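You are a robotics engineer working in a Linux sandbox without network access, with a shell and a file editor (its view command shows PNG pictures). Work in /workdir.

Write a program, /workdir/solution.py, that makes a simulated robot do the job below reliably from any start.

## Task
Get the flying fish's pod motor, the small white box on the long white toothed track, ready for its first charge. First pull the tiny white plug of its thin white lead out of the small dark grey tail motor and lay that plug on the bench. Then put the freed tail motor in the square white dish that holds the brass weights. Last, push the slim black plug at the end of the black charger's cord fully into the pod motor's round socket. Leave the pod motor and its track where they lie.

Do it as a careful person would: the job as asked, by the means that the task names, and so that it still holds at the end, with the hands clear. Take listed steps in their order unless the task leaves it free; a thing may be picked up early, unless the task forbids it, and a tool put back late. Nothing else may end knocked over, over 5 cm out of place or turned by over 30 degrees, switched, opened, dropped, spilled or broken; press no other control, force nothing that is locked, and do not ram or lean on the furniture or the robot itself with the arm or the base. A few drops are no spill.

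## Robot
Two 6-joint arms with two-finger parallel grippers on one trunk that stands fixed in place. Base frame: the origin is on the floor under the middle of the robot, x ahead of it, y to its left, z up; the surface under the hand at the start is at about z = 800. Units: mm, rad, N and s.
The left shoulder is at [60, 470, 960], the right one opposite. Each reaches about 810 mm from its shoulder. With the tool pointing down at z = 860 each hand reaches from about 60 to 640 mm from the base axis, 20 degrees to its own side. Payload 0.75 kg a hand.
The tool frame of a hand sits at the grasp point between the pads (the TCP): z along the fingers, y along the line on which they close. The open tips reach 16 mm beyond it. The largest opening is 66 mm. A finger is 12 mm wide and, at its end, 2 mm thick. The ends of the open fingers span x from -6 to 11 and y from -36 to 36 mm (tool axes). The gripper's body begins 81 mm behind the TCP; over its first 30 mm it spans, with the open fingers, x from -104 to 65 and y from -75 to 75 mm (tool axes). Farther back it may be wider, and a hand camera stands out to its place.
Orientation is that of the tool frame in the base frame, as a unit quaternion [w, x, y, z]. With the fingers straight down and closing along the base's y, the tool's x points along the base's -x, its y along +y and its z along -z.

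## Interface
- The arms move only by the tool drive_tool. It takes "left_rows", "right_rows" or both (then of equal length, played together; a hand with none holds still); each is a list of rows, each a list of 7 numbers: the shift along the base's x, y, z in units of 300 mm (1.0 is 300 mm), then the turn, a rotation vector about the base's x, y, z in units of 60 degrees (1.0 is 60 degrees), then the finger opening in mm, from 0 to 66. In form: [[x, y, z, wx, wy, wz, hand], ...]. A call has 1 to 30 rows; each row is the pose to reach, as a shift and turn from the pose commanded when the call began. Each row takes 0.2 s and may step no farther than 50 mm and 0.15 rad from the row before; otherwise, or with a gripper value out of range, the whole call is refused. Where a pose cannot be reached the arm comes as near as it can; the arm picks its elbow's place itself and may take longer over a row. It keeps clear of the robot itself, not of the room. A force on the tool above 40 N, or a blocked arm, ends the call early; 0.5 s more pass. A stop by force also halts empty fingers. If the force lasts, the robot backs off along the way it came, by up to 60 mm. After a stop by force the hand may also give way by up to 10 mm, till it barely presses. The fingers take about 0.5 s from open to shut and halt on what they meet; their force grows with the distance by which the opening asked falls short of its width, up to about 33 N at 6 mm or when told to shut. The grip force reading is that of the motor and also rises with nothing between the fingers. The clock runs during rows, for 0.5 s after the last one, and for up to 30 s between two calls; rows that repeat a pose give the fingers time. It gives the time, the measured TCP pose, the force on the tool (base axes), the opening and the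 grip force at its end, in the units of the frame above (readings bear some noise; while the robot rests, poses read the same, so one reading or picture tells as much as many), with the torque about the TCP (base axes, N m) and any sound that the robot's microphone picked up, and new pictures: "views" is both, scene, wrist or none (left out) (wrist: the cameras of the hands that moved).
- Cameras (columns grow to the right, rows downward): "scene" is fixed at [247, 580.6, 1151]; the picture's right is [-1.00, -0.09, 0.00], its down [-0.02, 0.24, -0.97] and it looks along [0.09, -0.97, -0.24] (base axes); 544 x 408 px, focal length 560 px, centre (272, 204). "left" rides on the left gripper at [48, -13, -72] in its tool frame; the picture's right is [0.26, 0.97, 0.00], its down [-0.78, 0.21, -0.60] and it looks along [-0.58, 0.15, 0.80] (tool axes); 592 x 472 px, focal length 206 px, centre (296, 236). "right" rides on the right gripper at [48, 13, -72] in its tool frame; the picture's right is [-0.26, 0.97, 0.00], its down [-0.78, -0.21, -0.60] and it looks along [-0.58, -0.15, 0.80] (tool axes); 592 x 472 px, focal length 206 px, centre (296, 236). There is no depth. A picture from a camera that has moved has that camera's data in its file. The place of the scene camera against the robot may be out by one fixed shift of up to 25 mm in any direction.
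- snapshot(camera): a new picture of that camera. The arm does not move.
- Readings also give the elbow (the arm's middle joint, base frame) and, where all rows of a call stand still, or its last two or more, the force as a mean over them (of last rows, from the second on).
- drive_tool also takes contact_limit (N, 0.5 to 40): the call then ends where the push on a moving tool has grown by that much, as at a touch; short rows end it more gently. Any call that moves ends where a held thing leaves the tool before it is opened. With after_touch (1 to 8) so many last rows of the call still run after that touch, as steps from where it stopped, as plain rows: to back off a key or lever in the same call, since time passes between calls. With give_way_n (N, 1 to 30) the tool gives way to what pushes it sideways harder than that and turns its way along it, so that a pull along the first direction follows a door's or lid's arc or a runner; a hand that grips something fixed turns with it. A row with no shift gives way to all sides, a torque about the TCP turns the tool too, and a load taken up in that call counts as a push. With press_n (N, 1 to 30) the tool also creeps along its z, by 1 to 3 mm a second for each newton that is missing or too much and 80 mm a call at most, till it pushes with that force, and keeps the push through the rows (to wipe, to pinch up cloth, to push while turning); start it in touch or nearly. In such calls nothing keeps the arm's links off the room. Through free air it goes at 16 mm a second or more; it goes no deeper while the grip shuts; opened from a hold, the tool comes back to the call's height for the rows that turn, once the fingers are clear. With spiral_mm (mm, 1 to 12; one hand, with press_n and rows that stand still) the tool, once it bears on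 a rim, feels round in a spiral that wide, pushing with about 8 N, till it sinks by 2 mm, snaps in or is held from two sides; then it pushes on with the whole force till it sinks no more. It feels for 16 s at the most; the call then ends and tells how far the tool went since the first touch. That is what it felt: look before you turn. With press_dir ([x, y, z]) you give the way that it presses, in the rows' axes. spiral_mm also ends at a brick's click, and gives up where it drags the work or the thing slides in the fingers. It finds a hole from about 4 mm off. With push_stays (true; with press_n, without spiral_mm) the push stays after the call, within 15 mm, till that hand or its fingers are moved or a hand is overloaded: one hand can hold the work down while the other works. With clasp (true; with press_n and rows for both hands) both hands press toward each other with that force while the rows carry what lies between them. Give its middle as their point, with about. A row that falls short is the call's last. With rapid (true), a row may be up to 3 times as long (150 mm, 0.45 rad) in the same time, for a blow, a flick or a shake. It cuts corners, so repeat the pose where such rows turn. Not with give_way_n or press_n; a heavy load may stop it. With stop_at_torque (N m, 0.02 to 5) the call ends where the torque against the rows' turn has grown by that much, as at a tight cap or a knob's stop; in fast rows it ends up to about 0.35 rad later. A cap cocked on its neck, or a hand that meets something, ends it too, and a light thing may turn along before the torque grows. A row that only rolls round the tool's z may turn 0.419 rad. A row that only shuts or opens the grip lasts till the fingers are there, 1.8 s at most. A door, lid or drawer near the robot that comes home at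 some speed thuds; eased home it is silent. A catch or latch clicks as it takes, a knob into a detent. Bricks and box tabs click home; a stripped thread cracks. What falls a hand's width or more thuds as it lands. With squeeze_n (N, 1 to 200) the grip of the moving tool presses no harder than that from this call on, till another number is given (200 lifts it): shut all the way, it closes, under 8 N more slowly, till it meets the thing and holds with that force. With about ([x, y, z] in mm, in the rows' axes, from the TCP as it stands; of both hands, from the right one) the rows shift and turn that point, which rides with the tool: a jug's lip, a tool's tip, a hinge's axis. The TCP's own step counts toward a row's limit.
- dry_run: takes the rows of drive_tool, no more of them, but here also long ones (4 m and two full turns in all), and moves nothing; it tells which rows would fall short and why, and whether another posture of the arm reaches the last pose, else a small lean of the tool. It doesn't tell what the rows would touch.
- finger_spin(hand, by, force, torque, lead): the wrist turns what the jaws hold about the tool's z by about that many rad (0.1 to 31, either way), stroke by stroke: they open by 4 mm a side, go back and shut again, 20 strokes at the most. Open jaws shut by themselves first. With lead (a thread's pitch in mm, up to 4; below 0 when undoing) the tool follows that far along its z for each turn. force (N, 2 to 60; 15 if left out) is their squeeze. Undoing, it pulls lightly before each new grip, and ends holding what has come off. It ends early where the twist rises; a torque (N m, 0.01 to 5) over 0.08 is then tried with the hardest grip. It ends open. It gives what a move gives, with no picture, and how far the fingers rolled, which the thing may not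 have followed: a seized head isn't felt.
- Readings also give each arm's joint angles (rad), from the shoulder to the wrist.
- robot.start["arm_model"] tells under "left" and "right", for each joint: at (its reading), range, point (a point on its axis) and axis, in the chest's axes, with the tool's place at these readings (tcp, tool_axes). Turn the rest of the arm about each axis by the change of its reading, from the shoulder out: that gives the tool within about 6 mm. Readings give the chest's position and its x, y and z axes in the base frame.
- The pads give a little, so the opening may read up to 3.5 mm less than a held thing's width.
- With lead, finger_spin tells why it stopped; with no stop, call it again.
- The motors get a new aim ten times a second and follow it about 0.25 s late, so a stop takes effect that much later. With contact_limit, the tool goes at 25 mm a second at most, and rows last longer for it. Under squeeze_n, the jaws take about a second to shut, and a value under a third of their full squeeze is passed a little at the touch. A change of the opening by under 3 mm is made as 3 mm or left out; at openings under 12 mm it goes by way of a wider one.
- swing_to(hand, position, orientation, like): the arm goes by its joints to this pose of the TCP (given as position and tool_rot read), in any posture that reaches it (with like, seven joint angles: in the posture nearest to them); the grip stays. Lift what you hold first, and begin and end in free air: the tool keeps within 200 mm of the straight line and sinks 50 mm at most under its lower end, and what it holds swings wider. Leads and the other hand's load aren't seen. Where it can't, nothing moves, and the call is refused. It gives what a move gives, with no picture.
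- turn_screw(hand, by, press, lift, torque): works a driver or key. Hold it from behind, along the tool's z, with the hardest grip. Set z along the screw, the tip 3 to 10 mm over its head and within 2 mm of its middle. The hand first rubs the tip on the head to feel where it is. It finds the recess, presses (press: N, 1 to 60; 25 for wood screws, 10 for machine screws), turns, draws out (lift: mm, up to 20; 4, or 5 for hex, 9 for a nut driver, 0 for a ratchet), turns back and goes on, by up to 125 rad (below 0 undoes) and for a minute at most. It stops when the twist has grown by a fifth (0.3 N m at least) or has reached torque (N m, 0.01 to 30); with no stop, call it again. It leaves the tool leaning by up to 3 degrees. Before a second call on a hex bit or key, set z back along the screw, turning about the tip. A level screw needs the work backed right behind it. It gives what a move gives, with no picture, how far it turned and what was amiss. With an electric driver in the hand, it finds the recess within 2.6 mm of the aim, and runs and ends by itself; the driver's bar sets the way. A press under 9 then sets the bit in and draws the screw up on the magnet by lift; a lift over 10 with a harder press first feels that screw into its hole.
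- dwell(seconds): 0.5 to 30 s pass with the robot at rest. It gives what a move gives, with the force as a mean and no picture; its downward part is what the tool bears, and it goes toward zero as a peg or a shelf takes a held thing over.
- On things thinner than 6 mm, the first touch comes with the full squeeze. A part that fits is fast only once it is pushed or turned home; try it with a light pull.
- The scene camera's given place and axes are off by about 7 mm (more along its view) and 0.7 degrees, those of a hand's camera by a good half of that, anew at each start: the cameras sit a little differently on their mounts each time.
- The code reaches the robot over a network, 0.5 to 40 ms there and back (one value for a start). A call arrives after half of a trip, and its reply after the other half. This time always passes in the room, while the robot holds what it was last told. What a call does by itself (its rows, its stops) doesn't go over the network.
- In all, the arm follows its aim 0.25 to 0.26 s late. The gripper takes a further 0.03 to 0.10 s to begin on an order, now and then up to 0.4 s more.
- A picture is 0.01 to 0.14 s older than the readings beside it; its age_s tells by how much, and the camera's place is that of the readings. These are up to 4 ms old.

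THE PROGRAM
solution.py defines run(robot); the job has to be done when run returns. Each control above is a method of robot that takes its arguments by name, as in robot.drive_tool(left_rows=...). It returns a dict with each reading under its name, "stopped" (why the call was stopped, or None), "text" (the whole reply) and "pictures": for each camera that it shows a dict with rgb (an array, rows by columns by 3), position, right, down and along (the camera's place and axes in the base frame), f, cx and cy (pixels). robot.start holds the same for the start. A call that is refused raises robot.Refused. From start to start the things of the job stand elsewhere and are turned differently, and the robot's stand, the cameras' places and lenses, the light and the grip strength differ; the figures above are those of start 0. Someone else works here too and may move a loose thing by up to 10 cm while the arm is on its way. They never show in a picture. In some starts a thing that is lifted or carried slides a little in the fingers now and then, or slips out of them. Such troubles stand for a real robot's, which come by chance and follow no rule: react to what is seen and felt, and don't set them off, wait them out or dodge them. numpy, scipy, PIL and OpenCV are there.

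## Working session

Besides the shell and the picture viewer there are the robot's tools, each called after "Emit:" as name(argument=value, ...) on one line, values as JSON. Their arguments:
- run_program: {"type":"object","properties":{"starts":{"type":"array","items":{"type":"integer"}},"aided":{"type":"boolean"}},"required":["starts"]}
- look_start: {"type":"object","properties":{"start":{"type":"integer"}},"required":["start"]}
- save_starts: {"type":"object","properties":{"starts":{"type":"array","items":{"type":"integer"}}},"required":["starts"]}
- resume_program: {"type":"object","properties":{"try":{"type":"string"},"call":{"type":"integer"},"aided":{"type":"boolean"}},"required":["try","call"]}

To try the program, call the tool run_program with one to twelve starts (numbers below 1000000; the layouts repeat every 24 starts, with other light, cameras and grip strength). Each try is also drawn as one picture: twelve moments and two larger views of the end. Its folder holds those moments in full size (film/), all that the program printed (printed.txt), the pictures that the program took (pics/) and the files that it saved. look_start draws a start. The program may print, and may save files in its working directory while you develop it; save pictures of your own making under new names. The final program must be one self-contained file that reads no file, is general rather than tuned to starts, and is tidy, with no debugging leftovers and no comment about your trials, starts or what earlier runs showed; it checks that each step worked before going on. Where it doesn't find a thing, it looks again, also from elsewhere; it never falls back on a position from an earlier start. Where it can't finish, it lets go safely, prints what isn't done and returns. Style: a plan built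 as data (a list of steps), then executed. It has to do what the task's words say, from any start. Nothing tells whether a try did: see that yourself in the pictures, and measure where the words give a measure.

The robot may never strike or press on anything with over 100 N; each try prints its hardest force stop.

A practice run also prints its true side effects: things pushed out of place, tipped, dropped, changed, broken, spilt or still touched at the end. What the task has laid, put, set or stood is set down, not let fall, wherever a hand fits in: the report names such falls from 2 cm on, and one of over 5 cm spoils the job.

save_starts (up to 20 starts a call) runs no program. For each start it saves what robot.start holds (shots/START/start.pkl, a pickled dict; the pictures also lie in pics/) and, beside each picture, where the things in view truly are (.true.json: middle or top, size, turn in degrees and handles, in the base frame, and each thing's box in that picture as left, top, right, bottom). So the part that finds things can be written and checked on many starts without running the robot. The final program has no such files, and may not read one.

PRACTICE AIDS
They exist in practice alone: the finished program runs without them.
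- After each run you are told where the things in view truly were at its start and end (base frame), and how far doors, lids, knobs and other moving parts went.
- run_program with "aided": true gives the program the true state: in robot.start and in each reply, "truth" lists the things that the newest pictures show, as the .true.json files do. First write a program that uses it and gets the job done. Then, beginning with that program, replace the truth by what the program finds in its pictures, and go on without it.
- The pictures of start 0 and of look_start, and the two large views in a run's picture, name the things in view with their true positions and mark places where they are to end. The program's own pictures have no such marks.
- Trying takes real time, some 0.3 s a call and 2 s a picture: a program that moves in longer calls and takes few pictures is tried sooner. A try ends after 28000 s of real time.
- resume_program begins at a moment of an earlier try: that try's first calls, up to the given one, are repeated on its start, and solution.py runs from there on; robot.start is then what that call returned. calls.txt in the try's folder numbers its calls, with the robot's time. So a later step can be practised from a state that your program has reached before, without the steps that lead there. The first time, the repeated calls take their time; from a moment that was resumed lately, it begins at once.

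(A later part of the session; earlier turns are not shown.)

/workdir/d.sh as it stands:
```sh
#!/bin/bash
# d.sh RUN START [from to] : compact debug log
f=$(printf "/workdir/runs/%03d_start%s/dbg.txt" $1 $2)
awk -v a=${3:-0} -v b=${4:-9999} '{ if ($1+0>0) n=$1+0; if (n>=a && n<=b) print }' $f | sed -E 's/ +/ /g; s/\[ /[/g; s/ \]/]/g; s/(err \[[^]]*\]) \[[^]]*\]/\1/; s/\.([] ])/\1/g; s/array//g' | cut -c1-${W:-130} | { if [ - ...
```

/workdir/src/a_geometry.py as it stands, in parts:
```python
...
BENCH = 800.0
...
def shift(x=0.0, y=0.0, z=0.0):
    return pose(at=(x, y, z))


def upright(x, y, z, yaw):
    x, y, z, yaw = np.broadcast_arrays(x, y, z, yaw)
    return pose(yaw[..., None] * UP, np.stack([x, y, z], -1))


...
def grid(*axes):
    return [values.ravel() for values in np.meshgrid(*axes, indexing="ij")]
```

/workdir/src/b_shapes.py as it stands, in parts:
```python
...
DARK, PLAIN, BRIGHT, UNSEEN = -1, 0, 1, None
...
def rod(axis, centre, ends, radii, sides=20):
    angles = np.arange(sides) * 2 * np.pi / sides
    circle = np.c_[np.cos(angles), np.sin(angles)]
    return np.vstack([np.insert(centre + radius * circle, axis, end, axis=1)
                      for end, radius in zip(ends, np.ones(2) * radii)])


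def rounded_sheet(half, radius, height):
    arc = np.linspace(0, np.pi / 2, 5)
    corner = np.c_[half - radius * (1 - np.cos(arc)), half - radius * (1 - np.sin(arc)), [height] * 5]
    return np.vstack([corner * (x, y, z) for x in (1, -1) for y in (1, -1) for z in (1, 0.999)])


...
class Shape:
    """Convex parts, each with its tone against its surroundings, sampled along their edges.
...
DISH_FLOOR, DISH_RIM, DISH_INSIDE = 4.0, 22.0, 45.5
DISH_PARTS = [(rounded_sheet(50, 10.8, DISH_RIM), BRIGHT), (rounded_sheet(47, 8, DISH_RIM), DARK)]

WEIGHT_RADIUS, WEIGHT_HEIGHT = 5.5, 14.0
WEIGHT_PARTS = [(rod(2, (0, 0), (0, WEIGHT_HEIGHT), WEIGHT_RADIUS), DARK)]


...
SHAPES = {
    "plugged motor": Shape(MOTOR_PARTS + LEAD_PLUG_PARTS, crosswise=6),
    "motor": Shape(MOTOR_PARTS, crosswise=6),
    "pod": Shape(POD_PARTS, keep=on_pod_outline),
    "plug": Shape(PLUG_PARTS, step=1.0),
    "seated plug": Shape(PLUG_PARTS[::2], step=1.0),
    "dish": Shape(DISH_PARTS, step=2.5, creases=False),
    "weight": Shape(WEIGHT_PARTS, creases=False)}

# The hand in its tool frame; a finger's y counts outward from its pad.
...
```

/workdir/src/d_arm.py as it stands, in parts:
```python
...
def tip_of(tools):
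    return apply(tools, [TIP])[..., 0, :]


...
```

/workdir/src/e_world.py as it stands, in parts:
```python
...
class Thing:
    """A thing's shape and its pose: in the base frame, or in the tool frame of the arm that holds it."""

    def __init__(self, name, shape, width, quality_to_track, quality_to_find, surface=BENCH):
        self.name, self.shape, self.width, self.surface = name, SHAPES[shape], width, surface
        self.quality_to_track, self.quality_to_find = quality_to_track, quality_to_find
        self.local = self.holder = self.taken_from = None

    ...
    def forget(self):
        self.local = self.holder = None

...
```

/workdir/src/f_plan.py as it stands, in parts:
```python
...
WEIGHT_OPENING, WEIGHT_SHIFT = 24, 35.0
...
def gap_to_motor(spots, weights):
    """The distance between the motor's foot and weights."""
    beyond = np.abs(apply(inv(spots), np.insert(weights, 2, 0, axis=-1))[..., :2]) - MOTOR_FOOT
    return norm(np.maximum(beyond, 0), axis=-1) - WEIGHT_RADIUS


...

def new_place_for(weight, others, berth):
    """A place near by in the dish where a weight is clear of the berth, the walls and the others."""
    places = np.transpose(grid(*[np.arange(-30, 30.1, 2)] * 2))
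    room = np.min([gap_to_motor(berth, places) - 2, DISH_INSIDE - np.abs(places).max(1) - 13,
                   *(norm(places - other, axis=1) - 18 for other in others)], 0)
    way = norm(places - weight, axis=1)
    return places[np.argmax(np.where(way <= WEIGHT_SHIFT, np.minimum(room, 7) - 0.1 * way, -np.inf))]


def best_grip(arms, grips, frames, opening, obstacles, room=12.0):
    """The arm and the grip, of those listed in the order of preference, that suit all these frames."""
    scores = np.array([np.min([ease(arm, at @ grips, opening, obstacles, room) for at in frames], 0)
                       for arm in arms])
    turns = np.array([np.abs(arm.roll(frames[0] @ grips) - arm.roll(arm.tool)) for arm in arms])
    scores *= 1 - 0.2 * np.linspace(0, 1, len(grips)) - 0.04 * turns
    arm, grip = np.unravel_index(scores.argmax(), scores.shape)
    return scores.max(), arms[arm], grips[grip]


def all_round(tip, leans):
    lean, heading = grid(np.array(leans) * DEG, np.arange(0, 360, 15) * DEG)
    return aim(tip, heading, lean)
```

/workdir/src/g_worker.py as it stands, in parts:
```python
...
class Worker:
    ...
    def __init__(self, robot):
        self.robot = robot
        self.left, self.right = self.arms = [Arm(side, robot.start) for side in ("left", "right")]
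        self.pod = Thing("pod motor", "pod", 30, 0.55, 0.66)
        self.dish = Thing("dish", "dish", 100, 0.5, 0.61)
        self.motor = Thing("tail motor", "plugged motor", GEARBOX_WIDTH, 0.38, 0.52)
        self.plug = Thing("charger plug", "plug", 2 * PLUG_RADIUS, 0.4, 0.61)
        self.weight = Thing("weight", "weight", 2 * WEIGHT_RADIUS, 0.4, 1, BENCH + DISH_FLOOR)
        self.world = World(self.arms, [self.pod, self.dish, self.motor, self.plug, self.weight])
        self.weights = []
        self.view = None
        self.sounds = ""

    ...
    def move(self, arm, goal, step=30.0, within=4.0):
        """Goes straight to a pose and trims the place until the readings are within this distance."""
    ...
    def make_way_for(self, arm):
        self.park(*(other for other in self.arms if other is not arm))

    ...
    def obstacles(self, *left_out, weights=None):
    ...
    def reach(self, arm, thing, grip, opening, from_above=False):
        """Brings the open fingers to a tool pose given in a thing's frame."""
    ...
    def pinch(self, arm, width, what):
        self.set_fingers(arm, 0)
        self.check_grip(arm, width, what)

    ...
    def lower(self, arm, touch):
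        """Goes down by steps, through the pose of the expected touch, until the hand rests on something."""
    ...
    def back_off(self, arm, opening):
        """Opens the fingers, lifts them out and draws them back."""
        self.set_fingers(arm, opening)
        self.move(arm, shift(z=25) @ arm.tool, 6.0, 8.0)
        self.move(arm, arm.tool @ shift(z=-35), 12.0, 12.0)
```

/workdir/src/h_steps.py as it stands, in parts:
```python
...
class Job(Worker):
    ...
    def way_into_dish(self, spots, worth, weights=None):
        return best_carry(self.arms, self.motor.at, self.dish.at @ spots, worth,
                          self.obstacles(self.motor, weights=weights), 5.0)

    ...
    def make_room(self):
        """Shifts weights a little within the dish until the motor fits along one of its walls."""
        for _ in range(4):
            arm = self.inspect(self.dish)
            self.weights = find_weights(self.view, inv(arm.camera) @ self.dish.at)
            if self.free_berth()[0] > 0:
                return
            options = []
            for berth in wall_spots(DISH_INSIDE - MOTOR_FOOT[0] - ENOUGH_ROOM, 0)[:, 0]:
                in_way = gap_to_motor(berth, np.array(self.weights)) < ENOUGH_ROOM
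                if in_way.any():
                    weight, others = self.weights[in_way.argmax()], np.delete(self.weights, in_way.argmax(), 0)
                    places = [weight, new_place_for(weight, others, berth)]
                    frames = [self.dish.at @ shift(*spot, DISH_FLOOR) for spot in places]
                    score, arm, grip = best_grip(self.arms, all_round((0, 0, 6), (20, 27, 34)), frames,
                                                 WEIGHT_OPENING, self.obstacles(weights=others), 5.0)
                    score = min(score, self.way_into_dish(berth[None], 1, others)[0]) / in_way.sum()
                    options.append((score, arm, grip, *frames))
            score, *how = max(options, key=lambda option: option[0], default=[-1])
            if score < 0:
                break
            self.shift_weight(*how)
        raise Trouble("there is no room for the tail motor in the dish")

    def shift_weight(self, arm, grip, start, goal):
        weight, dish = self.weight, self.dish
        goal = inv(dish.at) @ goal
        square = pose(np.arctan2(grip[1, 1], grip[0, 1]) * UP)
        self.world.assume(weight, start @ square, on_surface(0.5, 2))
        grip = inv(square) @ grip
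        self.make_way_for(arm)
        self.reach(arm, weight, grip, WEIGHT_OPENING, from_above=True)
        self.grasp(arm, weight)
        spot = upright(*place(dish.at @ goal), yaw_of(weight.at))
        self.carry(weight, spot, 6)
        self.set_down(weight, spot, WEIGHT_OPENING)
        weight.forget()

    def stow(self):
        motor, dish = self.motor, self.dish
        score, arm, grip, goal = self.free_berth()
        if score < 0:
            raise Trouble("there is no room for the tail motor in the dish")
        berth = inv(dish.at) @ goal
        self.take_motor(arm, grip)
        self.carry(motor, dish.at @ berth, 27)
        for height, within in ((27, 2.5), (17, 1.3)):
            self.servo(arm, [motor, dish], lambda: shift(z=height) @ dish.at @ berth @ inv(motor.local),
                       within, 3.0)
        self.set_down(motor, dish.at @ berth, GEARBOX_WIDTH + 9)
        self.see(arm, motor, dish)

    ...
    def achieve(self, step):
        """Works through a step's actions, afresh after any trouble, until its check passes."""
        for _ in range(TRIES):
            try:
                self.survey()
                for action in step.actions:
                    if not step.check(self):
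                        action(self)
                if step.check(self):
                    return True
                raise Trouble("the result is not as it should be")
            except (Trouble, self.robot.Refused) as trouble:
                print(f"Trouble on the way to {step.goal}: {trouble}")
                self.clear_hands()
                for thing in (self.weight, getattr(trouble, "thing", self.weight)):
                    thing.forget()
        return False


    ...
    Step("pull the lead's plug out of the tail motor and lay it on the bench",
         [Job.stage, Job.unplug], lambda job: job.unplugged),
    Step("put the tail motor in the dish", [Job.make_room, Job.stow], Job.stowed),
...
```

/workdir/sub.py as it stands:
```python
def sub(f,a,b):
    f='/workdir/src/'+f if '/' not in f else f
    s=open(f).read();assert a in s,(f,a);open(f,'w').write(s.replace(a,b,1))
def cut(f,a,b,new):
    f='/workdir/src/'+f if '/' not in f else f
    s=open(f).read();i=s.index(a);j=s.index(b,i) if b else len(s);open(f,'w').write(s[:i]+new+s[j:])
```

```bash
cd /workdir; python3 - <<'E'
from sub import *
sub('g_worker.py','''        self.weight = Thing("weight", "weight", 2 * WEIGHT_RADIUS, 0.4, 1, BENCH + DISH_FLOOR)
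''','')
sub('g_worker.py','self.plug, self.weight])','self.plug])')
sub('b_shapes.py',''',
    "weight": Shape(WEIGHT_PARTS, creases=False)}''','}')
sub('b_shapes.py','''DISH_PARTS = [(rounded_sheet(50, 10.8, DISH_RIM), BRIGHT), (rounded_sheet(47, 8, DISH_RIM), DARK)]

WEIGHT_RADIUS, WEIGHT_HEIGHT = 5.5, 14.0
WEIGHT_PARTS = [(rod(2, (0, 0), (0, WEIGHT_HEIGHT), WEIGHT_RADIUS), DARK)]
''','''DISH_PARTS = [(rounded_sheet(50, 10.8, DISH_RIM), BRIGHT), (rounded_sheet(47, 8, DISH_RIM), DARK)]
WEIGHT_RADIUS, WEIGHT_HEIGHT = 5.5, 14.0
''')
sub('e_world.py',', quality_to_find, surface=BENCH):',', quality_to_find):')
sub('e_world.py','self.name, self.shape, self.width, self.surface = name, SHAPES[shape], width, surface','self.name, self.shape, self.width = name, SHAPES[shape], width\n        self.surface = BENCH')
cut('f_plan.py','def new_place_for','def best_grip','''def new_place_for(weight, others, berth):
    """A place near by in the dish, with a free way to it, where a weight is clear of berth and walls."""
    places = np.transpose(grid(*[np.arange(-30, 30.1, 2)] * 2))
    ways = weight + np.linspace(0.3, 1, 6)[:, None, None] * (places - weight)
    room = np.min([gap_to_motor(berth, places) - 2, DISH_INSIDE - np.abs(places).max(1) - 13,
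                   *(norm(ways - other, axis=-1).min(0) - 18 for other in others)], 0)
    way = norm(places - weight, axis=1)
    return places[np.argmax(np.where(way <= WEIGHT_SHIFT, np.minimum(room, 7) - 0.1 * way, -np.inf))]


''')
cut('h_steps.py','                    places = [weight, new','            score, *how','''                    places = np.linspace(weight, new_place_for(weight, others, berth), 3)
                    spots = upright(*places.T, DISH_FLOOR, 0)
                    score, arm, grip = best_grip(self.arms, all_round((0, 0, 6.5), (20, 27, 34)),
                                                 self.dish.at @ spots, WEIGHT_OPENING,
                                                 self.obstacles(weights=others), 5.0)
                    score = min(score, self.way_into_dish(berth[None], 1, others)[0]) / in_way.sum()
                    options.append((score, arm, spots[0] @ grip, spots[-1] @ grip))
''')
cut('h_steps.py','    def shift_weight','    def stow(','''    def shift_weight(self, arm, start, goal):
        """Carries a weight just above the floor between two tool poses in the dish's frame."""
        dish = self.dish
        self.make_way_for(arm)
        self.reach(arm, dish, start, WEIGHT_OPENING, from_above=True)
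        self.pinch(arm, 2 * WEIGHT_RADIUS, "weight")
        lift = shift(z=tip_of(arm.tool)[2] - tip_of(dish.at @ start)[2] + 6)
        self.move(arm, shift(z=6) @ arm.tool, 3.0, 2.5)
        self.move(arm, dish.at @ lift @ goal, 4.0, 2.0)
        self.lower(arm, dish.at @ goal)
        self.back_off(arm, WEIGHT_OPENING)

''')
sub('h_steps.py','''                for thing in (self.weight, getattr(trouble, "thing", self.weight)):
                    thing.forget()
''','''                if isinstance(trouble, Lost):
                    trouble.thing.forget()
''')
sub('h_steps.py','lambda job: job.unplugged)','lambda job: job.unplugged or "pop" in job.sounds)')
sub('h_steps.py','for height, within in ((27, 2.5), (17, 1.3)):','for height, within in ((27, 2.5), (19, 1.6)):')
E
./mk.sh
```

```text
(no output)
```

Emit:
run_program(starts=[0,1])

```text
start 0: the program ran to its end; ended at 257 s after 171 calls; force stops 0; side effects: none; picture: runs/021_start0/film.png
truly, at the start (base frame, mm): tail motor middle [490.0, -130.0, 813.0], turned 0.0 degrees; parts dish middle [459.0, -18.0, 811.0], turned 95.0 degrees; charger plug middle [370.0, -261.0, 805.0], turned 0.0 degrees; pod motor middle [354.0, -24.0, 823.0], turned 0.0 degrees; toothed track middle [350.0, -25.0, 802.0], slid to -0.0 (shut -130.0, open 140.0); brass ballast weight middle [439.0, -20.0, 811.0], turned 95.0 degrees; brass ballast weight middle [457.0, 2.0, 811.0], turned 95.0 degrees; brass ballast weight middle [481.0, -36.0, 811.0], turned 95.0 degrees; rocker arm middle [490.0, -130.0, 840.0], turned to 0.0 degrees (shut 0.0, open 35.0); battery lid catch middle [493.0, 177.0, 832.0], slid to 0.0 (shut 0.0, open 7.0); charger cord middle [346.0, -399.0, 803.0]; battery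 lid middle [496.0, 210.0, 829.0], turned to -0.0 degrees (shut 0.0, open 105.0); dive key middle [536.0, 177.0, 829.0], slid to -0.0 (shut 0.0, open 2.0); tail lead middle [524.0, -117.0, 804.0]; climb key middle [559.0, 177.0, 829.0], slid to -0.0 (shut 0.0, open 2.0); remote control middle [530.0, 210.0, 814.0], turned -90.0 degrees
truly, at the end (base frame, mm): tail lead plug middle [470.0, -166.0, 803.0], turned 36.0 degrees; tail motor middle [489.0, -15.0, 817.0], turned 5.0 degrees; parts dish middle [462.0, -19.0, 811.0], turned 96.0 degrees; charger plug middle [370.0, -261.0, 805.0], turned 0.0 degrees; pod motor middle [354.0, -24.0, 823.0], turned 0.0 degrees; rocker arm middle [489.0, -15.0, 844.0], turned to -0.0 degrees (shut 0.0, open 35.0); battery lid catch middle [493.0, 177.0, 832.0], slid to 0.0 (shut 0.0, open 7.0); brass ballast weight middle [460.0, 0.0, 811.0], turned 96.0 degrees; dive key middle [536.0, 177.0, 829.0], slid to -0.0 (shut 0.0, open 2.0); climb key middle [559.0, 177.0, 829.0], slid to -0.0 (shut 0.0, open 2.0); brass ballast weight middle [442.0, -21.0, 811.0], turned 96.0 degrees; battery lid middle [496.0, 210.0, 829.0], turned to -0.0 degrees (shut 0.0, open 105.0); remote power switch middle [527.0, 214.0, 831.0], slid to 0.0 (shut 0.0, open 8.0); brass ballast weight middle [460.0, -44.0, 811.0], turned 96.0 degrees; channel switch middle [560.0, 206.0, 831.0], slid to 8.0 (shut 0.0, open 8.0); remote control middle [530.0, 210.0, 814.0], turned -90.0 degrees
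truly, parts that move: toothed track slides from -130 (shut) to 140 (open) mm: -0 at the start, -0 to -0 on the way, -0 at the end; rocker arm turns from 0 (shut) to 35 (open) degrees: 0 at the start, 0 to 0 on the way, -0 at the end; battery lid catch slides from 0 (shut) to 7 (open) mm: 0 at the start, 0 to 0 on the way, 0 at the end; battery lid turns from 0 (shut) to 105 (open) degrees: -0 at the start, -0 to -0 on the way, -0 at the end; dive key slides from 0 (shut) to 2 (open) mm: -0 at the start, -0 to -0 on the way, -0 at the end; climb key slides from 0 (shut) to 2 (open) mm: -0 at the start, -0 to -0 on the way, -0 at the end; tail right key slides from 0 (shut) to 2 (open) mm: -0 at the start, -0 to -0 on the way, -0 at the end; pod power switch slides from 0 (shut) to 6 (open) mm: 0 at the start, 0 to 0 on the way, 0 at the end
148 Trouble on the way to push the charger's plug into the pod motor's socket: row 2 steps farther than a row can; nothing moved
148 Trouble on the way to push the charger's plug into the pod motor's socket: row 1 steps farther than a row can; nothing moved
148 Trouble on the way to push the charger's plug into the pod motor's socket: row 1 steps farther than a row can; nothing moved
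148 Trouble on the way to push the charger's plug into the pod motor's socket: row 1 steps farther than a row can; nothing moved
148 Trouble on the way to push the charger's plug into the pod motor's socket: row 1 steps farther than a row can; nothing moved
148 Not done: push the charger's plug into the pod motor's socket

start 1: the program ran to its end; ended at 385 s after 232 calls; force stops 0; side effects: none; picture: runs/021_start1/film.png
truly, at the start (base frame, mm): tail motor middle [490.0, -80.0, 813.0], turned 0.0 degrees; parts dish middle [458.0, 76.0, 811.0], turned -76.0 degrees; charger plug middle [370.0, -211.0, 805.0], turned 0.0 degrees; pod motor middle [354.0, 26.0, 823.0], turned 0.0 degrees; toothed track middle [350.0, 25.0, 802.0], slid to -0.0 (shut -130.0, open 140.0); brass ballast weight middle [434.0, 91.0, 811.0], turned -76.0 degrees; brass ballast weight middle [463.0, 57.0, 811.0], turned -76.0 degrees; brass ballast weight middle [477.0, 81.0, 811.0], turned -76.0 degrees; rocker arm middle [490.0, -80.0, 840.0], turned to 0.0 degrees (shut 0.0, open 35.0); charger cord middle [346.0, -349.0, 803.0]; battery lid catch middle [493.0, 227.0, 832.0], slid to 0.0 (shut 0.0, open 7.0); battery lid middle [496.0, 260.0, 829.0], turned to -0.0 degrees (shut 0.0, open 105.0); dive key middle [536.0, 227.0, 829.0], slid to -0.0 (shut 0.0, open 2.0); tail lead middle [521.0, -62.0, 804.0]; climb key middle [559.0, 227.0, 829.0], slid to -0.0 (shut 0.0, open 2.0); remote control middle [530.0, 260.0, 814.0], turned -90.0 degrees
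truly, at the end (base frame, mm): tail motor middle [436.0, 68.0, 817.0], turned 14.0 degrees; parts dish middle [461.0, 74.0, 811.0], turned -76.0 degrees; charger plug middle [342.0, -13.0, 830.0], turned -1.0 degrees; pod motor middle [354.0, 24.0, 823.0], turned -1.0 degrees; charger cord middle [343.0, -306.0, 805.0]; battery lid catch middle [493.0, 227.0, 832.0], slid to 0.0 (shut 0.0, open 7.0); battery lid middle [496.0, 260.0, 829.0], turned to -0.0 degrees (shut 0.0, open 105.0); pod power switch middle [347.0, 31.0, 843.0], slid to 0.0 (shut 0.0, open 6.0); rocker arm middle [436.0, 68.0, 844.0], turned to 0.0 degrees (shut 0.0, open 35.0); dive key middle [536.0, 227.0, 829.0], slid to -0.0 (shut 0.0, open 2.0); battery charger middle [509.0, -397.0, 815.0], turned -2.0 degrees; remote control middle [530.0, 260.0, 814.0], turned -90.0 degrees; tail right key middle [548.0, 281.0, 829.0], slid to -0.0 (shut 0.0, open 2.0); tail left key middle [548.0, 303.0, 829.0], slid to -0.0 (shut 0.0, open 2.0); brass ballast weight middle [459.0, 94.0, 811.0], turned -75.0 degrees; climb key middle [559.0, 227.0, 829.0], slid to -0.0 (shut 0.0, open 2.0)
truly, parts that move: toothed track slides from -130 (shut) to 140 (open) mm: -0 at the start, -0 to 0.1 on the way, 0.1 at the end; rocker arm turns from 0 (shut) to 35 (open) degrees: 0 at the start, 0 to 0 on the way, 0 at the end; battery lid catch slides from 0 (shut) to 7 (open) mm: 0 at the start, 0 to 0 on the way, 0 at the end; battery lid turns from 0 (shut) to 105 (open) degrees: -0 at the start, -0 to -0 on the way, -0 at the end; dive key slides from 0 (shut) to 2 (open) mm: -0 at the start, -0 to -0 on the way, -0 at the end; climb key slides from 0 (shut) to 2 (open) mm: -0 at the start, -0 to -0 on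 the way, -0 at the end; tail right key slides from 0 (shut) to 2 (open) mm: -0 at the start, -0 to -0 on the way, -0 at the end; pod power switch slides from 0 (shut) to 6 (open) mm: 0 at the start, 0 to 0 on the way, 0 at the end
232 The job is done.
```

```bash
cd /workdir; ./d.sh 21 0 0 171
```

```text
== survey t 0.0
 1 mv l n6 t3 [443.9 72.2 982.4] err [-1.1 2.2 -2.6] F [3 -5 8] w 66.1
 1 mv r n9 t3 [463.2 -171.4 977.3] err [-1.8 -1.4 -7.7] F [-12 -10 -3] w 66.1
 2 look l
 search pod motor ('q0.40 s0.98 m4', ([547.5, 187.8, 775.1]), 92)
 search dish ('q0.84 s0.79 m1', ([455.2, -12.9, 799.4]), -172)
 search tail motor ('q0.64 s1.00 m0', ([500.9, -119.1, 799.9]), 2)
 search charger plug ('q0.62 s0.71 m0', ([591.1, 241.9, 800]), -73)
 3 look r | dish d305 q0.96 s0.63 e4.1/2.8 m2 | tail d282 q0.58 s1.00 e4.4/1.6 m3
 search pod motor ('q0.33 s0.99 m0', ([476.3, -64.6, 800]), 112)
 4 mv l n4 t18 [323.6 47.7 988.4] err [-1.4 -2.3 3.4] F [12 -21 5] w 66.1
 4 mv r n5 t18 [337.6 -229.7 988.2] err [2.6 0.3 3.2] F [10 10 3] w 66.1
 5 look l | dish d329 q0.77 s0.83 e1.4/0.1 m0
 search pod motor ('q0.89 s1.00 m2', ([344.2, -23.2, 801.6]), -1)
 6 look r | pod d338 q0.88 s0.73 e2.8/0.5 m1 | dish d380 q0.83 s0.75 e1.4/0.4 m2
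== stage t 22.5
 7 mv l n10 t27 [295.9 283.4 995.3] err [0.9 1.4 10.3] F [9 -10 5] w 66.1
 8 mv r n26 t33 [479.1 -148.4 890.4] err [-3.4 0.2 -4.6] F [2 2 6] w 40.0
 9 mv r n2 t34 [481.4 -149.8 857.7] err [-1 -1.2 0.1] F [2 2 6] w 40.0
 10 look r | tail d164 q0.63 s1.00 e3.6/1.1 m1 | pod d252 q0.68 s0.71 e1.8/1.1 m6
 11 mv r n4 t37 [482.9 -137.7 832.1] err [1.1 -0 1] F [-13 -10 2] w 40.0
 12 look r | tail d139 q0.63 s1.00 e0.6/0.4 m1
 13 mv r n5 t40 [483 -130.9 818.7] err [0.8 0.1 2.2] F [-7 -6 4] w 40.0
 14 mv r n1 t41 [482 -130.5 815.8] err [-0.1 0.5 -0.7] F [-7 -5 2] w 40.0
 15 look r | tail d122 q0.66 s1.00 e1.1/0.9 m4
 16 fingers r 0 -> 21.0 33.2 [483.1 -129.5 815.8] F [-12 -9 3]
 17 mv r n1 t44 [481.6 -128.8 825.5] err [-1.6 0.6 -4.2] F [-1 -0 -10] w 21.0
 18 mv r n9 t47 [405.3 -112.6 829.4] err [-1.7 2 -0.4] F [-14 -11 2] w 21.0
 19 look r | tail d123 q0.64 s0.87 e0.4/0.5 m0
 20 mv r n5 t50 [407.6 -112.9 819.5] err [0.7 1.7 2.1] F [-9 -6 3] w 21.0
 21 mv r n2 t51 [406.9 -112.9 817.2] err [-0.1 1.7 2.3] F [-14 -10 2] w 21.0
 22 mv r n2 t52 [408.2 -111 816.2] err [1.2 3.6 3.8] F [-2 -4 5] w 21.0
 23 mv r n3 t54 [407.7 -110.8 815.8] err [0.8 3.8 5.8] F [-6 -4 7] w 21.0
 24 mv r n1 t54 [406.8 -109.1 816.7] err [-0.9 1.7 0.9] F [2 0 5] w 21.0
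 25 fingers r 40 -> 40.0 0.0 [406.6 -109.1 816.4] F [1 0 4]
 26 mv r n5 t58 [405.5 -107.9 842.9] err [-1.1 1.2 1.4] F [-1 -0 -9] w 40.0
 27 mv r n3 t59 [416 -120.7 874.3] err [0.1 -1.2 0.2] F [1 2 -8] w 40.0
 28 look r | tail d183 q0.57 s1.00 e1.5/2.3 m1 | dish d208 q0.79 s0.74 e2.7/0.3 m2
== unplug t 59.5
 29 mv r n1 t61 [416.3 -120.3 893.9] err [0.2 0.3 -1.1] F [-3 -1 -9] w 40.0
 30 mv r n4 t63 [482.6 -192.2 897.5] err [-0.1 0.2 2.5] F [-21 -8 -2] w 40.0
 31 mv r n2 t64 [484.4 -193.1 869.8] err [1.7 -0.7 1.2] F [2 0 5] w 40.0
 32 look r | tail d217 q0.62 s0.84 e3.3/1.7 m5
 34 mv l n54 t78 [388.4 -95.3 897.2] err [-4 -1.8 2.2] F [-11 19 -1] w 40.0
 35 mv l n2 t79 [390.8 -92.7 854.4] err [-1.6 0.9 0.4] F [2 -6 5] w 40.0
 36 look l | tail d155 q0.68 s1.00 e3.5/0.8 m1 | pod d167 q0.85 s0.77 e1.0/0.6 m1
 37 mv l n4 t82 [403.1 -103.8 827.9] err [0.4 0.7 -1.1] F [-13 24 2] w 40.0
 38 look l | tail d127 q0.68 s1.00 e0.6/0.1 m0 | pod d155 q0.76 s0.76 e0.2/0.5 m1
 39 mv l n4 t84 [408.8 -110.6 816.1] err [0.4 0.1 0.8] F [-17 26 1] w 40.0
 40 look l | tail d115 q0.69 s1.00 e0.5/0.2 m0
 41 fingers l 0 -> 21.0 33.2 [409.4 -110.2 815.8] F [-9 15 2]
 42 look l | tail d115 q0.73 s0.92 e0.4/0.5 m0
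 43 mv r n2 t90 [483.1 -195.1 892.4] err [-0.6 -0.2 -2.6] F [-0 -0 -9] w 26.0
 44 mv r n2 t91 [454.7 -158.6 894.7] err [1.9 -0.2 -0.3] F [22 9 -2] w 26.0
 45 mv r n2 t92 [453.1 -158.2 851.7] err [0.3 0.2 3.9] F [4 0 5] w 26.0
 46 look r | tail d176 q0.61 s0.79 e1.2/0.8 m1
 47 mv r n4 t94 [442.4 -146.7 823.2] err [-0.5 -0.3 -0.2] F [2 1 5] w 26.0
 48 look r | tail d144 q0.61 s0.73 e0.4/0.3 m0
 49 mv r n4 t97 [436.9 -138.7 810] err [-0.4 1.2 0.1] F [4 1 6] w 26.0
 50 mv r n1 t98 [437.1 -139.3 808.9] err [-0.2 0.7 -1] F [12 8 -6] w 26.0
 51 look r | tail d128 q0.61 s0.69 e2.2/1.0 m5
 52 mv r n1 t100 [436.9 -140.6 808.3] err [-0.1 -0.3 -1.8] F [20 10 -6] w 26.0
 53 look r | tail d127 q0.58 s0.70 e0.5/0.4 m1
 54 fingers r 0 -> 5.9 33.0 [437.2 -140.4 808.5] F [17 10 -1]
 ! 55 None ['heard: pop']
 55 mv r n12 t106 [461.5 -166.9 811.8] err [1.1 -0.3 4.2] F [-18 -8 2] w 5.9
 56 mv r n3 t108 [461.7 -167.4 804] err [0.2 -0.5 -1] F [6 2 6] w 5.9
 57 mv r n1 t108 [461.8 -167.3 804] err [0.3 -0.4 1.5] F [-18 -8 5] w 5.9
 58 mv r n2 t110 [463.5 -166.7 803.8] err [2 0.2 3.8] F [-14 -8 10] w 6.2
 59 mv r n3 t111 [463.8 -166.4 803.7] err [2.3 0.5 6.2] F [8 -0 14] w 5.9
 60 mv r n1 t112 [463.8 -166.5 803.8] err [-0.1 -0.1 0.2] F [-14 -9 7] w 5.9
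 61 fingers r 22 -> 21.8 0.1 [465.9 -164.7 804.2] F [3 -0 7]
 62 mv r n5 t115 [465.9 -165.1 827.6] err [-0.1 -0.4 -1.7] F [3 2 -8] w 22.1
 63 mv r n3 t116 [477 -179.1 857.9] err [-0.9 0.9 1.1] F [-2 -1 -8] w 22.1
 64 mv l n2 t117 [410.8 -110.3 816.4] err [-0.4 -0.6 -2.6] F [17 -27 -4] w 21.0
 65 mv l n1 t118 [411.4 -110 816.7] err [0.2 -0.3 0.2] F [2 -5 -6] w 21.0
 66 mv l n1 t119 [411.5 -110.2 816.9] err [0.3 -0.4 2.8] F [9 -16 -4] w 21.0
 67 mv l n2 t120 [412.1 -111.4 815.9] err [0.9 -1.7 4.4] F [2 -4 7] w 21.0
 68 mv l n3 t122 [412.5 -111.5 815.7] err [1.3 -1.7 6.7] F [2 -6 8] w 21.0
 69 mv l n1 t122 [412.9 -110.8 816] err [0.4 0.7 0.2] F [-9 16 4] w 21.0
 70 fingers l 40 -> 40.0 0.0 [412.8 -109.9 813.6] F [4 -6 5]
 71 mv l n5 t125 [413.9 -109.6 831.1] err [1 0.3 -7.5] F [-2 2 -10] w 40.0
 72 mv l n3 t127 [400.7 -101.6 868.2] err [-0.1 -5.2 7.5] F [16 -26 -3] w 40.0
 73 look l | tail d167 q0.64 s1.00 e2.5/1.7 m1 | pod d187 q0.83 s0.87 e1.2/0.2 m1
== survey t 127.4
== make_room t 127.4
 74 mv r n2 t129 [479.2 -179 893.1] err [0.5 0.1 -1.9] F [2 2 -8] w 22.1
 75 mv r n19 t134 [295.4 -279.6 996.4] err [0.4 2.4 11.4] F [9 8 5] w 22.1
 76 mv l n1 t135 [399.2 -101.5 889.7] err [-0.4 0.3 -5.3] F [-1 2 -10] w 66.1
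 77 mv l n12 t138 [354.9 -16.9 889.9] err [-5.4 0.1 -5.1] F [-5 18 -0] w 66.1
 78 mv l n1 t139 [360.2 -19.1 890.6] err [-0.1 -2.1 1.7] F [2 -4 6] w 66.1
 79 look l | dish d218 q0.85 s1.00 e3.6/1.2 m1 | pod d183 q0.91 s0.94 e0.7/0.3 m1 | tail d226 q0.64 s0.95 e1.0/0.7 m2
 weights [[-0.1, -19.7], [-20.0, 20.1], [19.3, 0.4]]
== shift_weight t 139.4
 80 mv l n1 t142 [357.6 -18.8 895.6] err [-1.6 -1.3 0.6] F [1 0 -8] w 24.1
 81 mv l n10 t145 [476.6 -30.4 897.2] err [3 5.1 2.2] F [-15 19 -2] w 24.1
 82 mv l n2 t146 [473 -34.6 857] err [-0.6 1 1.6] F [2 -3 6] w 24.1
 83 look l | dish d154 q0.71 s0.43 e2.9/0.7 m1
 84 mv l n4 t149 [473.8 -33.2 825.9] err [0.1 2.5 -0.5] F [4 -6 6] w 24.1
 85 look l | dish d123 q0.60 s0.47 e0.4/0.2 m0
 86 mv l n4 t151 [471.3 -35.4 808] err [-2.6 0.5 -2.4] F [-13 17 5] w 24.1
 87 mv l n1 t152 [473.4 -36.1 808.3] err [-0.6 -0.2 -2.1] F [-11 14 4] w 24.1
 88 mv l n1 t153 [473.5 -36.5 812] err [-0.4 -0.6 1.6] F [16 -23 -5] w 24.1
 89 mv l n1 t154 [474.1 -36.9 811.3] err [0.2 -1.1 1] F [-14 19 2] w 24.1
 90 mv l n1 t155 [474.8 -36.7 811] err [0.9 -0.9 0.7] F [13 -18 -5] w 24.1
 91 mv l n1 t156 [473.2 -33.2 808.1] err [-0.7 2.7 -2.2] F [12 -14 -8] w 24.1
 92 mv l n1 t157 [473.4 -34.5 809.8] err [-0.5 1.4 -0.5] F [-1 1 -5] w 24.1
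 93 look l | dish d108 q0.53 s0.49 e2.9/0.2 m5
 94 mv l n2 t159 [474.4 -35.8 809.9] err [0.1 0.4 -0.5] F [-13 18 4] w 24.1
 95 look l | dish d108 q0.55 s0.46 e0.6/0.2 m1
 96 fingers l 0 -> 9.2 32.7 [475 -37.1 811] F [-3 4 3]
 97 mv l n2 t163 [473.7 -35.9 811.8] err [-1.3 1.2 -5.2] F [7 -11 -7] w 9.2
 98 mv l n2 t164 [475.1 -37 818.1] err [0.1 0.2 1.1] F [15 -19 -7] w 9.2
 99 mv l n7 t166 [449.2 -41.6 817.6] err [-1.6 -1.5 0.6] F [15 -20 -6] w 9.2
100 mv l n1 t167 [449 -40 817.3] err [-1.8 0.1 0.3] F [-12 16 1] w 9.2
101 mv l n2 t168 [449.4 -41.1 814.8] err [-1.4 -1.1 2.5] F [-0 0 5] w 9.2
102 mv l n2 t169 [449.5 -41.5 810.5] err [-1.3 -1.5 0.7] F [2 -4 5] w 9.2
103 mv l n2 t170 [449.9 -41.9 809.9] err [-0.9 -1.8 2.6] F [1 -4 7] w 9.2
104 mv l n2 t171 [450.1 -42.1 809.9] err [-0.7 -2 5.1] F [-0 1 8] w 9.2
105 mv l n1 t172 [450.2 -42.1 810.1] err [0.1 -0 0.1] F [-0 1 5] w 9.2
106 fingers l 24 -> 24.4 0.1 [449.5 -42.1 809.4] F [2 -2 3]
107 mv l n5 t175 [448.1 -40.9 831.5] err [-1.4 1.3 -2.9] F [-2 1 -9] w 24.4
108 mv l n3 t177 [433.1 -30.1 860.2] err [-0.2 -2.2 -0.1] F [13 -17 -5] w 24.4
109 mv l n2 t178 [432.6 -29.5 893] err [-0.5 0.6 -2] F [0 1 -9] w 66.1
110 mv l n10 t180 [357.8 -18.2 888.3] err [-3.9 -0.3 -6.7] F [-6 21 -0] w 66.1
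111 mv l n1 t181 [361.1 -20.5 891.2] err [-0.6 -2.6 2.3] F [1 -1 5] w 66.1
112 look l | dish d219 q0.87 s1.00 e3.4/0.8 m1 | pod d185 q0.91 s0.92 e2.7/0.2 m5 | tail d226 q0.65 s0.94 e0.7/0.2 m1
 weights [[-0.8, -19.6], [4.0, 24.5], [19.3, 0.4]]
== stow t 182.1
113 mv l n1 t184 [360.4 -22.3 896.8] err [0.5 -1.9 1.8] F [4 -12 -5] w 66.1
115 mv l n46 t195 [300 276.6 992.4] err [5 -5.4 7.4] F [11 -8 3] w 66.1
116 mv r n18 t199 [423.7 -129.4 881.5] err [-3 -2.8 -13.5] F [-14 -10 2] w 40.0
117 mv r n2 t200 [428.2 -124.3 894] err [1.4 2.3 -1] F [-1 1 -8] w 40.0
118 mv r n2 t201 [430.3 -125.1 857.6] err [3.6 1.6 0.9] F [3 3 5] w 40.0
119 look r | tail d166 q0.59 s1.00 e2.7/1.1 m1 | dish d189 q0.78 s0.63 e2.7/0.7 m10
120 mv r n4 t204 [418.7 -116.5 831.5] err [-0.1 0.1 0.5] F [3 1 5] w 40.0
121 look r | tail d138 q0.63 s1.00 e0.5/0.5 m1
122 mv r n5 t207 [415.1 -112 817.9] err [0.6 -0.6 1.4] F [4 1 4] w 40.0
123 look r | tail d124 q0.65 s1.00 e0.5/0.3 m0
124 fingers r 0 -> 21.0 33.5 [414.6 -111.6 817.4] F [6 2 6]
125 mv r n2 t211 [412.9 -111.8 846.5] err [-1.7 -0.2 -1.6] F [-0 -1 -9] w 21.0
126 mv r n8 t213 [481.8 -16.7 850.3] err [2 0.2 2.1] F [-18 -18 -1] w 21.0
127 look r | tail d124 q0.71 s0.88 e0.5/0.6 m0 | dish d162 q0.81 s0.51 e1.4/0.2 m0 | pod d219 q0.77 s0.67 e1.7/0.8 m3
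128 mv r n2 t216 [477.7 -18.7 842.8] err [-3 -1.8 -5.8] F [6 7 5] w 21.0
129 mv r n3 t217 [479.2 -18.2 848] err [-1.5 -1.4 -0.7] F [-6 -7 2] w 21.0
130 mv r n1 t218 [480 -17.8 847.2] err [-0.6 -1 -1.4] F [10 10 -2] w 21.0
131 look r | tail d125 q0.68 s0.88 e0.3/0.4 m0 | dish d159 q0.78 s0.53 e0.5/0.1 m0 | pod d215 q0.77 s0.68 e0.5/0.4 m1
132 look r | tail d124 q0.67 s0.88 e0.2/0.2 m0 | dish d159 q0.81 s0.53 e0.1/0.1 m0 | pod d216 q0.77 s0.68 e0.1/0.3 m1
133 mv r n3 t223 [480 -17.6 837.4] err [-1.2 -1.2 -3.2] F [-18 -17 1] w 21.0
134 mv r n2 t224 [481.1 -16.1 840.8] err [0 0.3 0.2] F [-20 -18 1] w 21.0
135 look r | tail d125 q0.69 s0.88 e0.2/0.3 m0 | dish d152 q0.75 s0.53 e0.3/0.2 m0 | pod d211 q0.76 s0.67 e0.2/0.2 m0
136 mv r n6 t227 [480.9 -15.2 824.8] err [-0.3 1.2 1] F [2 2 5] w 21.0
137 mv r n2 t228 [480.9 -16.3 821.9] err [-0.3 0.1 0.6] F [-9 -6 4] w 21.0
138 mv r n2 t229 [482.1 -15.1 822.2] err [0.8 1.3 3.4] F [4 3 4] w 21.0
139 mv r n3 t231 [482.9 -14.7 821.8] err [1.6 1.7 5.5] F [3 3 6] w 21.0
140 mv r n1 t232 [483.2 -14 821.9] err [0.4 0.7 0.1] F [-20 -17 2] w 21.0
141 fingers r 31 -> 31.1 0.0 [483.8 -14.6 819.8] F [3 2 4]
142 mv r n5 t235 [483 -14.4 839.7] err [-0.8 0.2 -5.1] F [-1 0 -8] w 31.1
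143 mv r n3 t236 [485.7 -27.3 874.9] err [1.3 1.4 3.3] F [19 18 -3] w 31.1
144 look r | tail d178 q0.64 s0.98 e2.0/0.7 m0 | dish d185 q0.89 s0.71 e1.2/0.5 m1 | pod d239 q0.82 s0.72 e0.8/0.5 m2
== survey t 236.7
== connect t 236.7
145 mv r n1 t238 [485.9 -27.7 896.2] err [0.4 1 1.2] F [4 4 -7] w 31.1
147 mv r n56 t251 [476.5 66.6 919.8] err [0.9 1.6 24.8] F [-2 -2 4] w 31.1
148 mv r n23 t256 [486.3 87.9 898.6] err [10.7 22.9 3.6] F [3 10 1] w 31.1
Trouble on the way to push the charger's plug into the pod motor's socket: row 2 steps farther than a row can; nothing moved
== clear_hands t 256.4
== survey t 256.4
== connect t 256.4
Trouble on the way to push the charger's plug into the pod motor's socket: row 1 steps farther than a row can; nothing moved
== clear_hands t 256.4
== survey t 256.4
== connect t 256.4
Trouble on the way to push the charger's plug into the pod motor's socket: row 1 steps farther than a row can; nothing moved
== clear_hands t 256.4
== survey t 256.4
== connect t 256.4
Trouble on the way to push the charger's plug into the pod motor's socket: row 1 steps farther than a row can; nothing moved
== clear_hands t 256.4
== survey t 256.4
== connect t 256.4
Trouble on the way to push the charger's plug into the pod motor's socket: row 1 steps farther than a row can; nothing moved
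== clear_hands t 256.4
== clear_hands t 256.4
Not done: push the charger's plug into the pod motor's socket
est pod motor [342.9 -21.7 800.3] -0.2
est dish [455.7 -18 799.8] -175.1
est tail motor [483.2 -13.5 804.5] 4.9
est charger plug [591.1 226.8 800] -75.0
offsets [([1.5, -1.1, 2.3, -2 , -1.8, -0.4]), ([-1.4, -0.4, 0.8, 3.8, 1.9, -0.2])] calls 149 real 188
```

View /workdir/runs/021_start1/film.png

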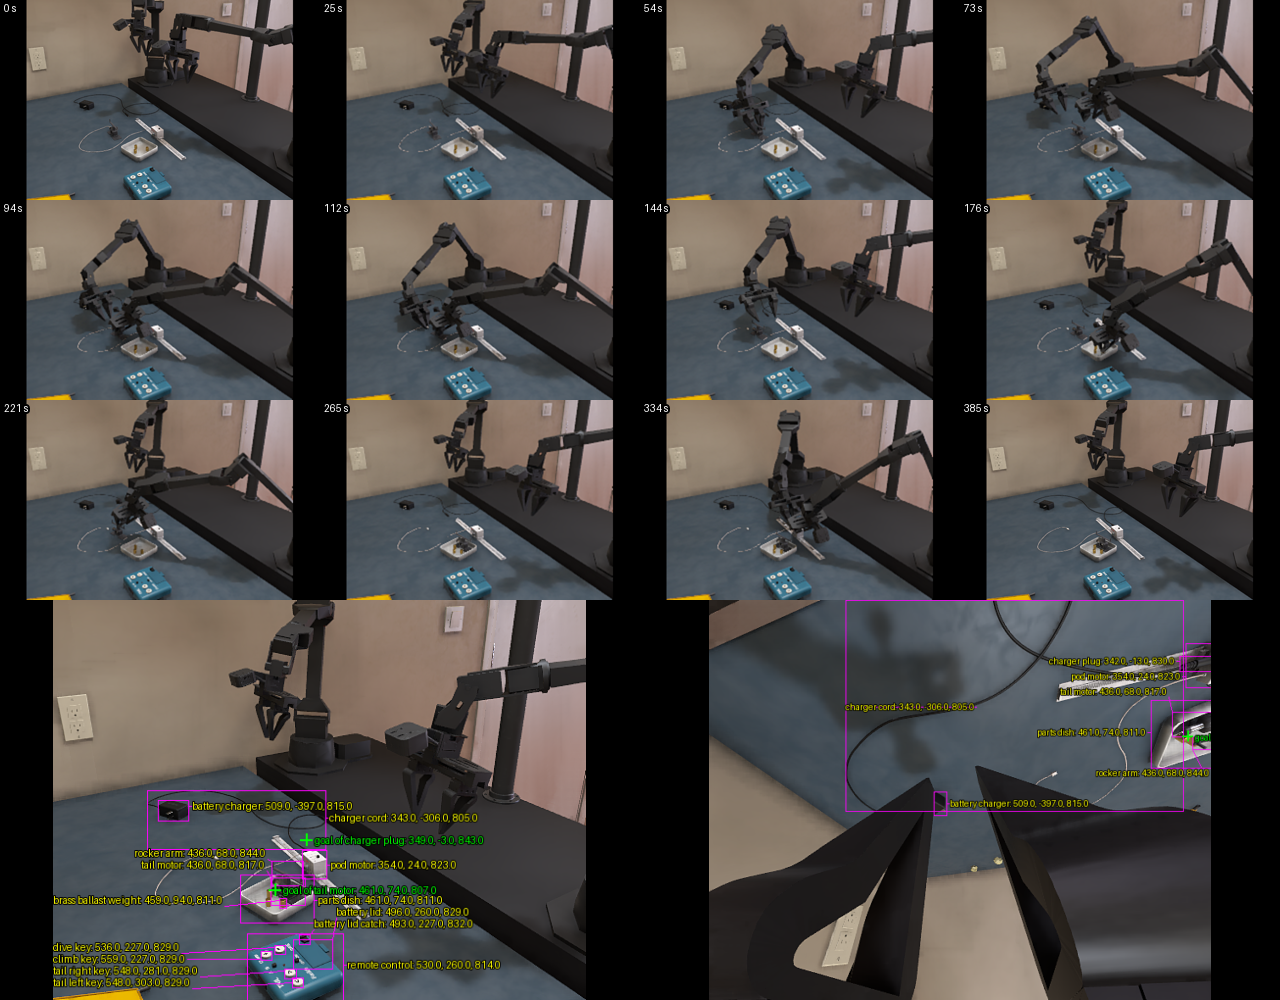

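```bash
cd /workdir; ./d.sh 21 1 0 8 | grep -v ' mv '; ./d.sh 21 1 150 240 | awk '/== connect/{f=1} f'
```

```text
== survey t 0.0
 2 look l
 search pod motor ('q0.42 s0.75 m4', ([528.2, 196.1, 826]), -96)
 search dish ('q0.84 s1.00 m1', ([450.8, 71.4, 799.6]), 100)
 search tail motor ('q0.61 s1.00 m2', ([474 , -81.3, 802.2]), -5)
 search charger plug ('q0.53 s1.00 m0', ([566.9, 292.4, 799.9]), -43)
 3 look r | tail d265 q0.52 s1.00 e19.3/7.1 m5
 search pod motor ('q0.27 s0.75 m1', ([605.6, 2 , 800]), 69)
 search charger plug ('q0.42 s1.00 m0', ([490.6, -384.8, 800.1]), -59)
 5 look l | dish d330 q0.74 s1.00 e6.9/0.4 m1
 search pod motor ('q0.91 s1.00 m2', ([345.7, 34.1, 801.8]), -1)
 search charger plug ('q0.76 s1.00 m3', ([361.3, -199.5, 798.7]), -2)
 6 look r | tail d358 q0.57 s0.87 e4.4/0.5 m1 | char d268 q0.74 s1.00 e3.5/1.0 m1
== stage t 25.4
```

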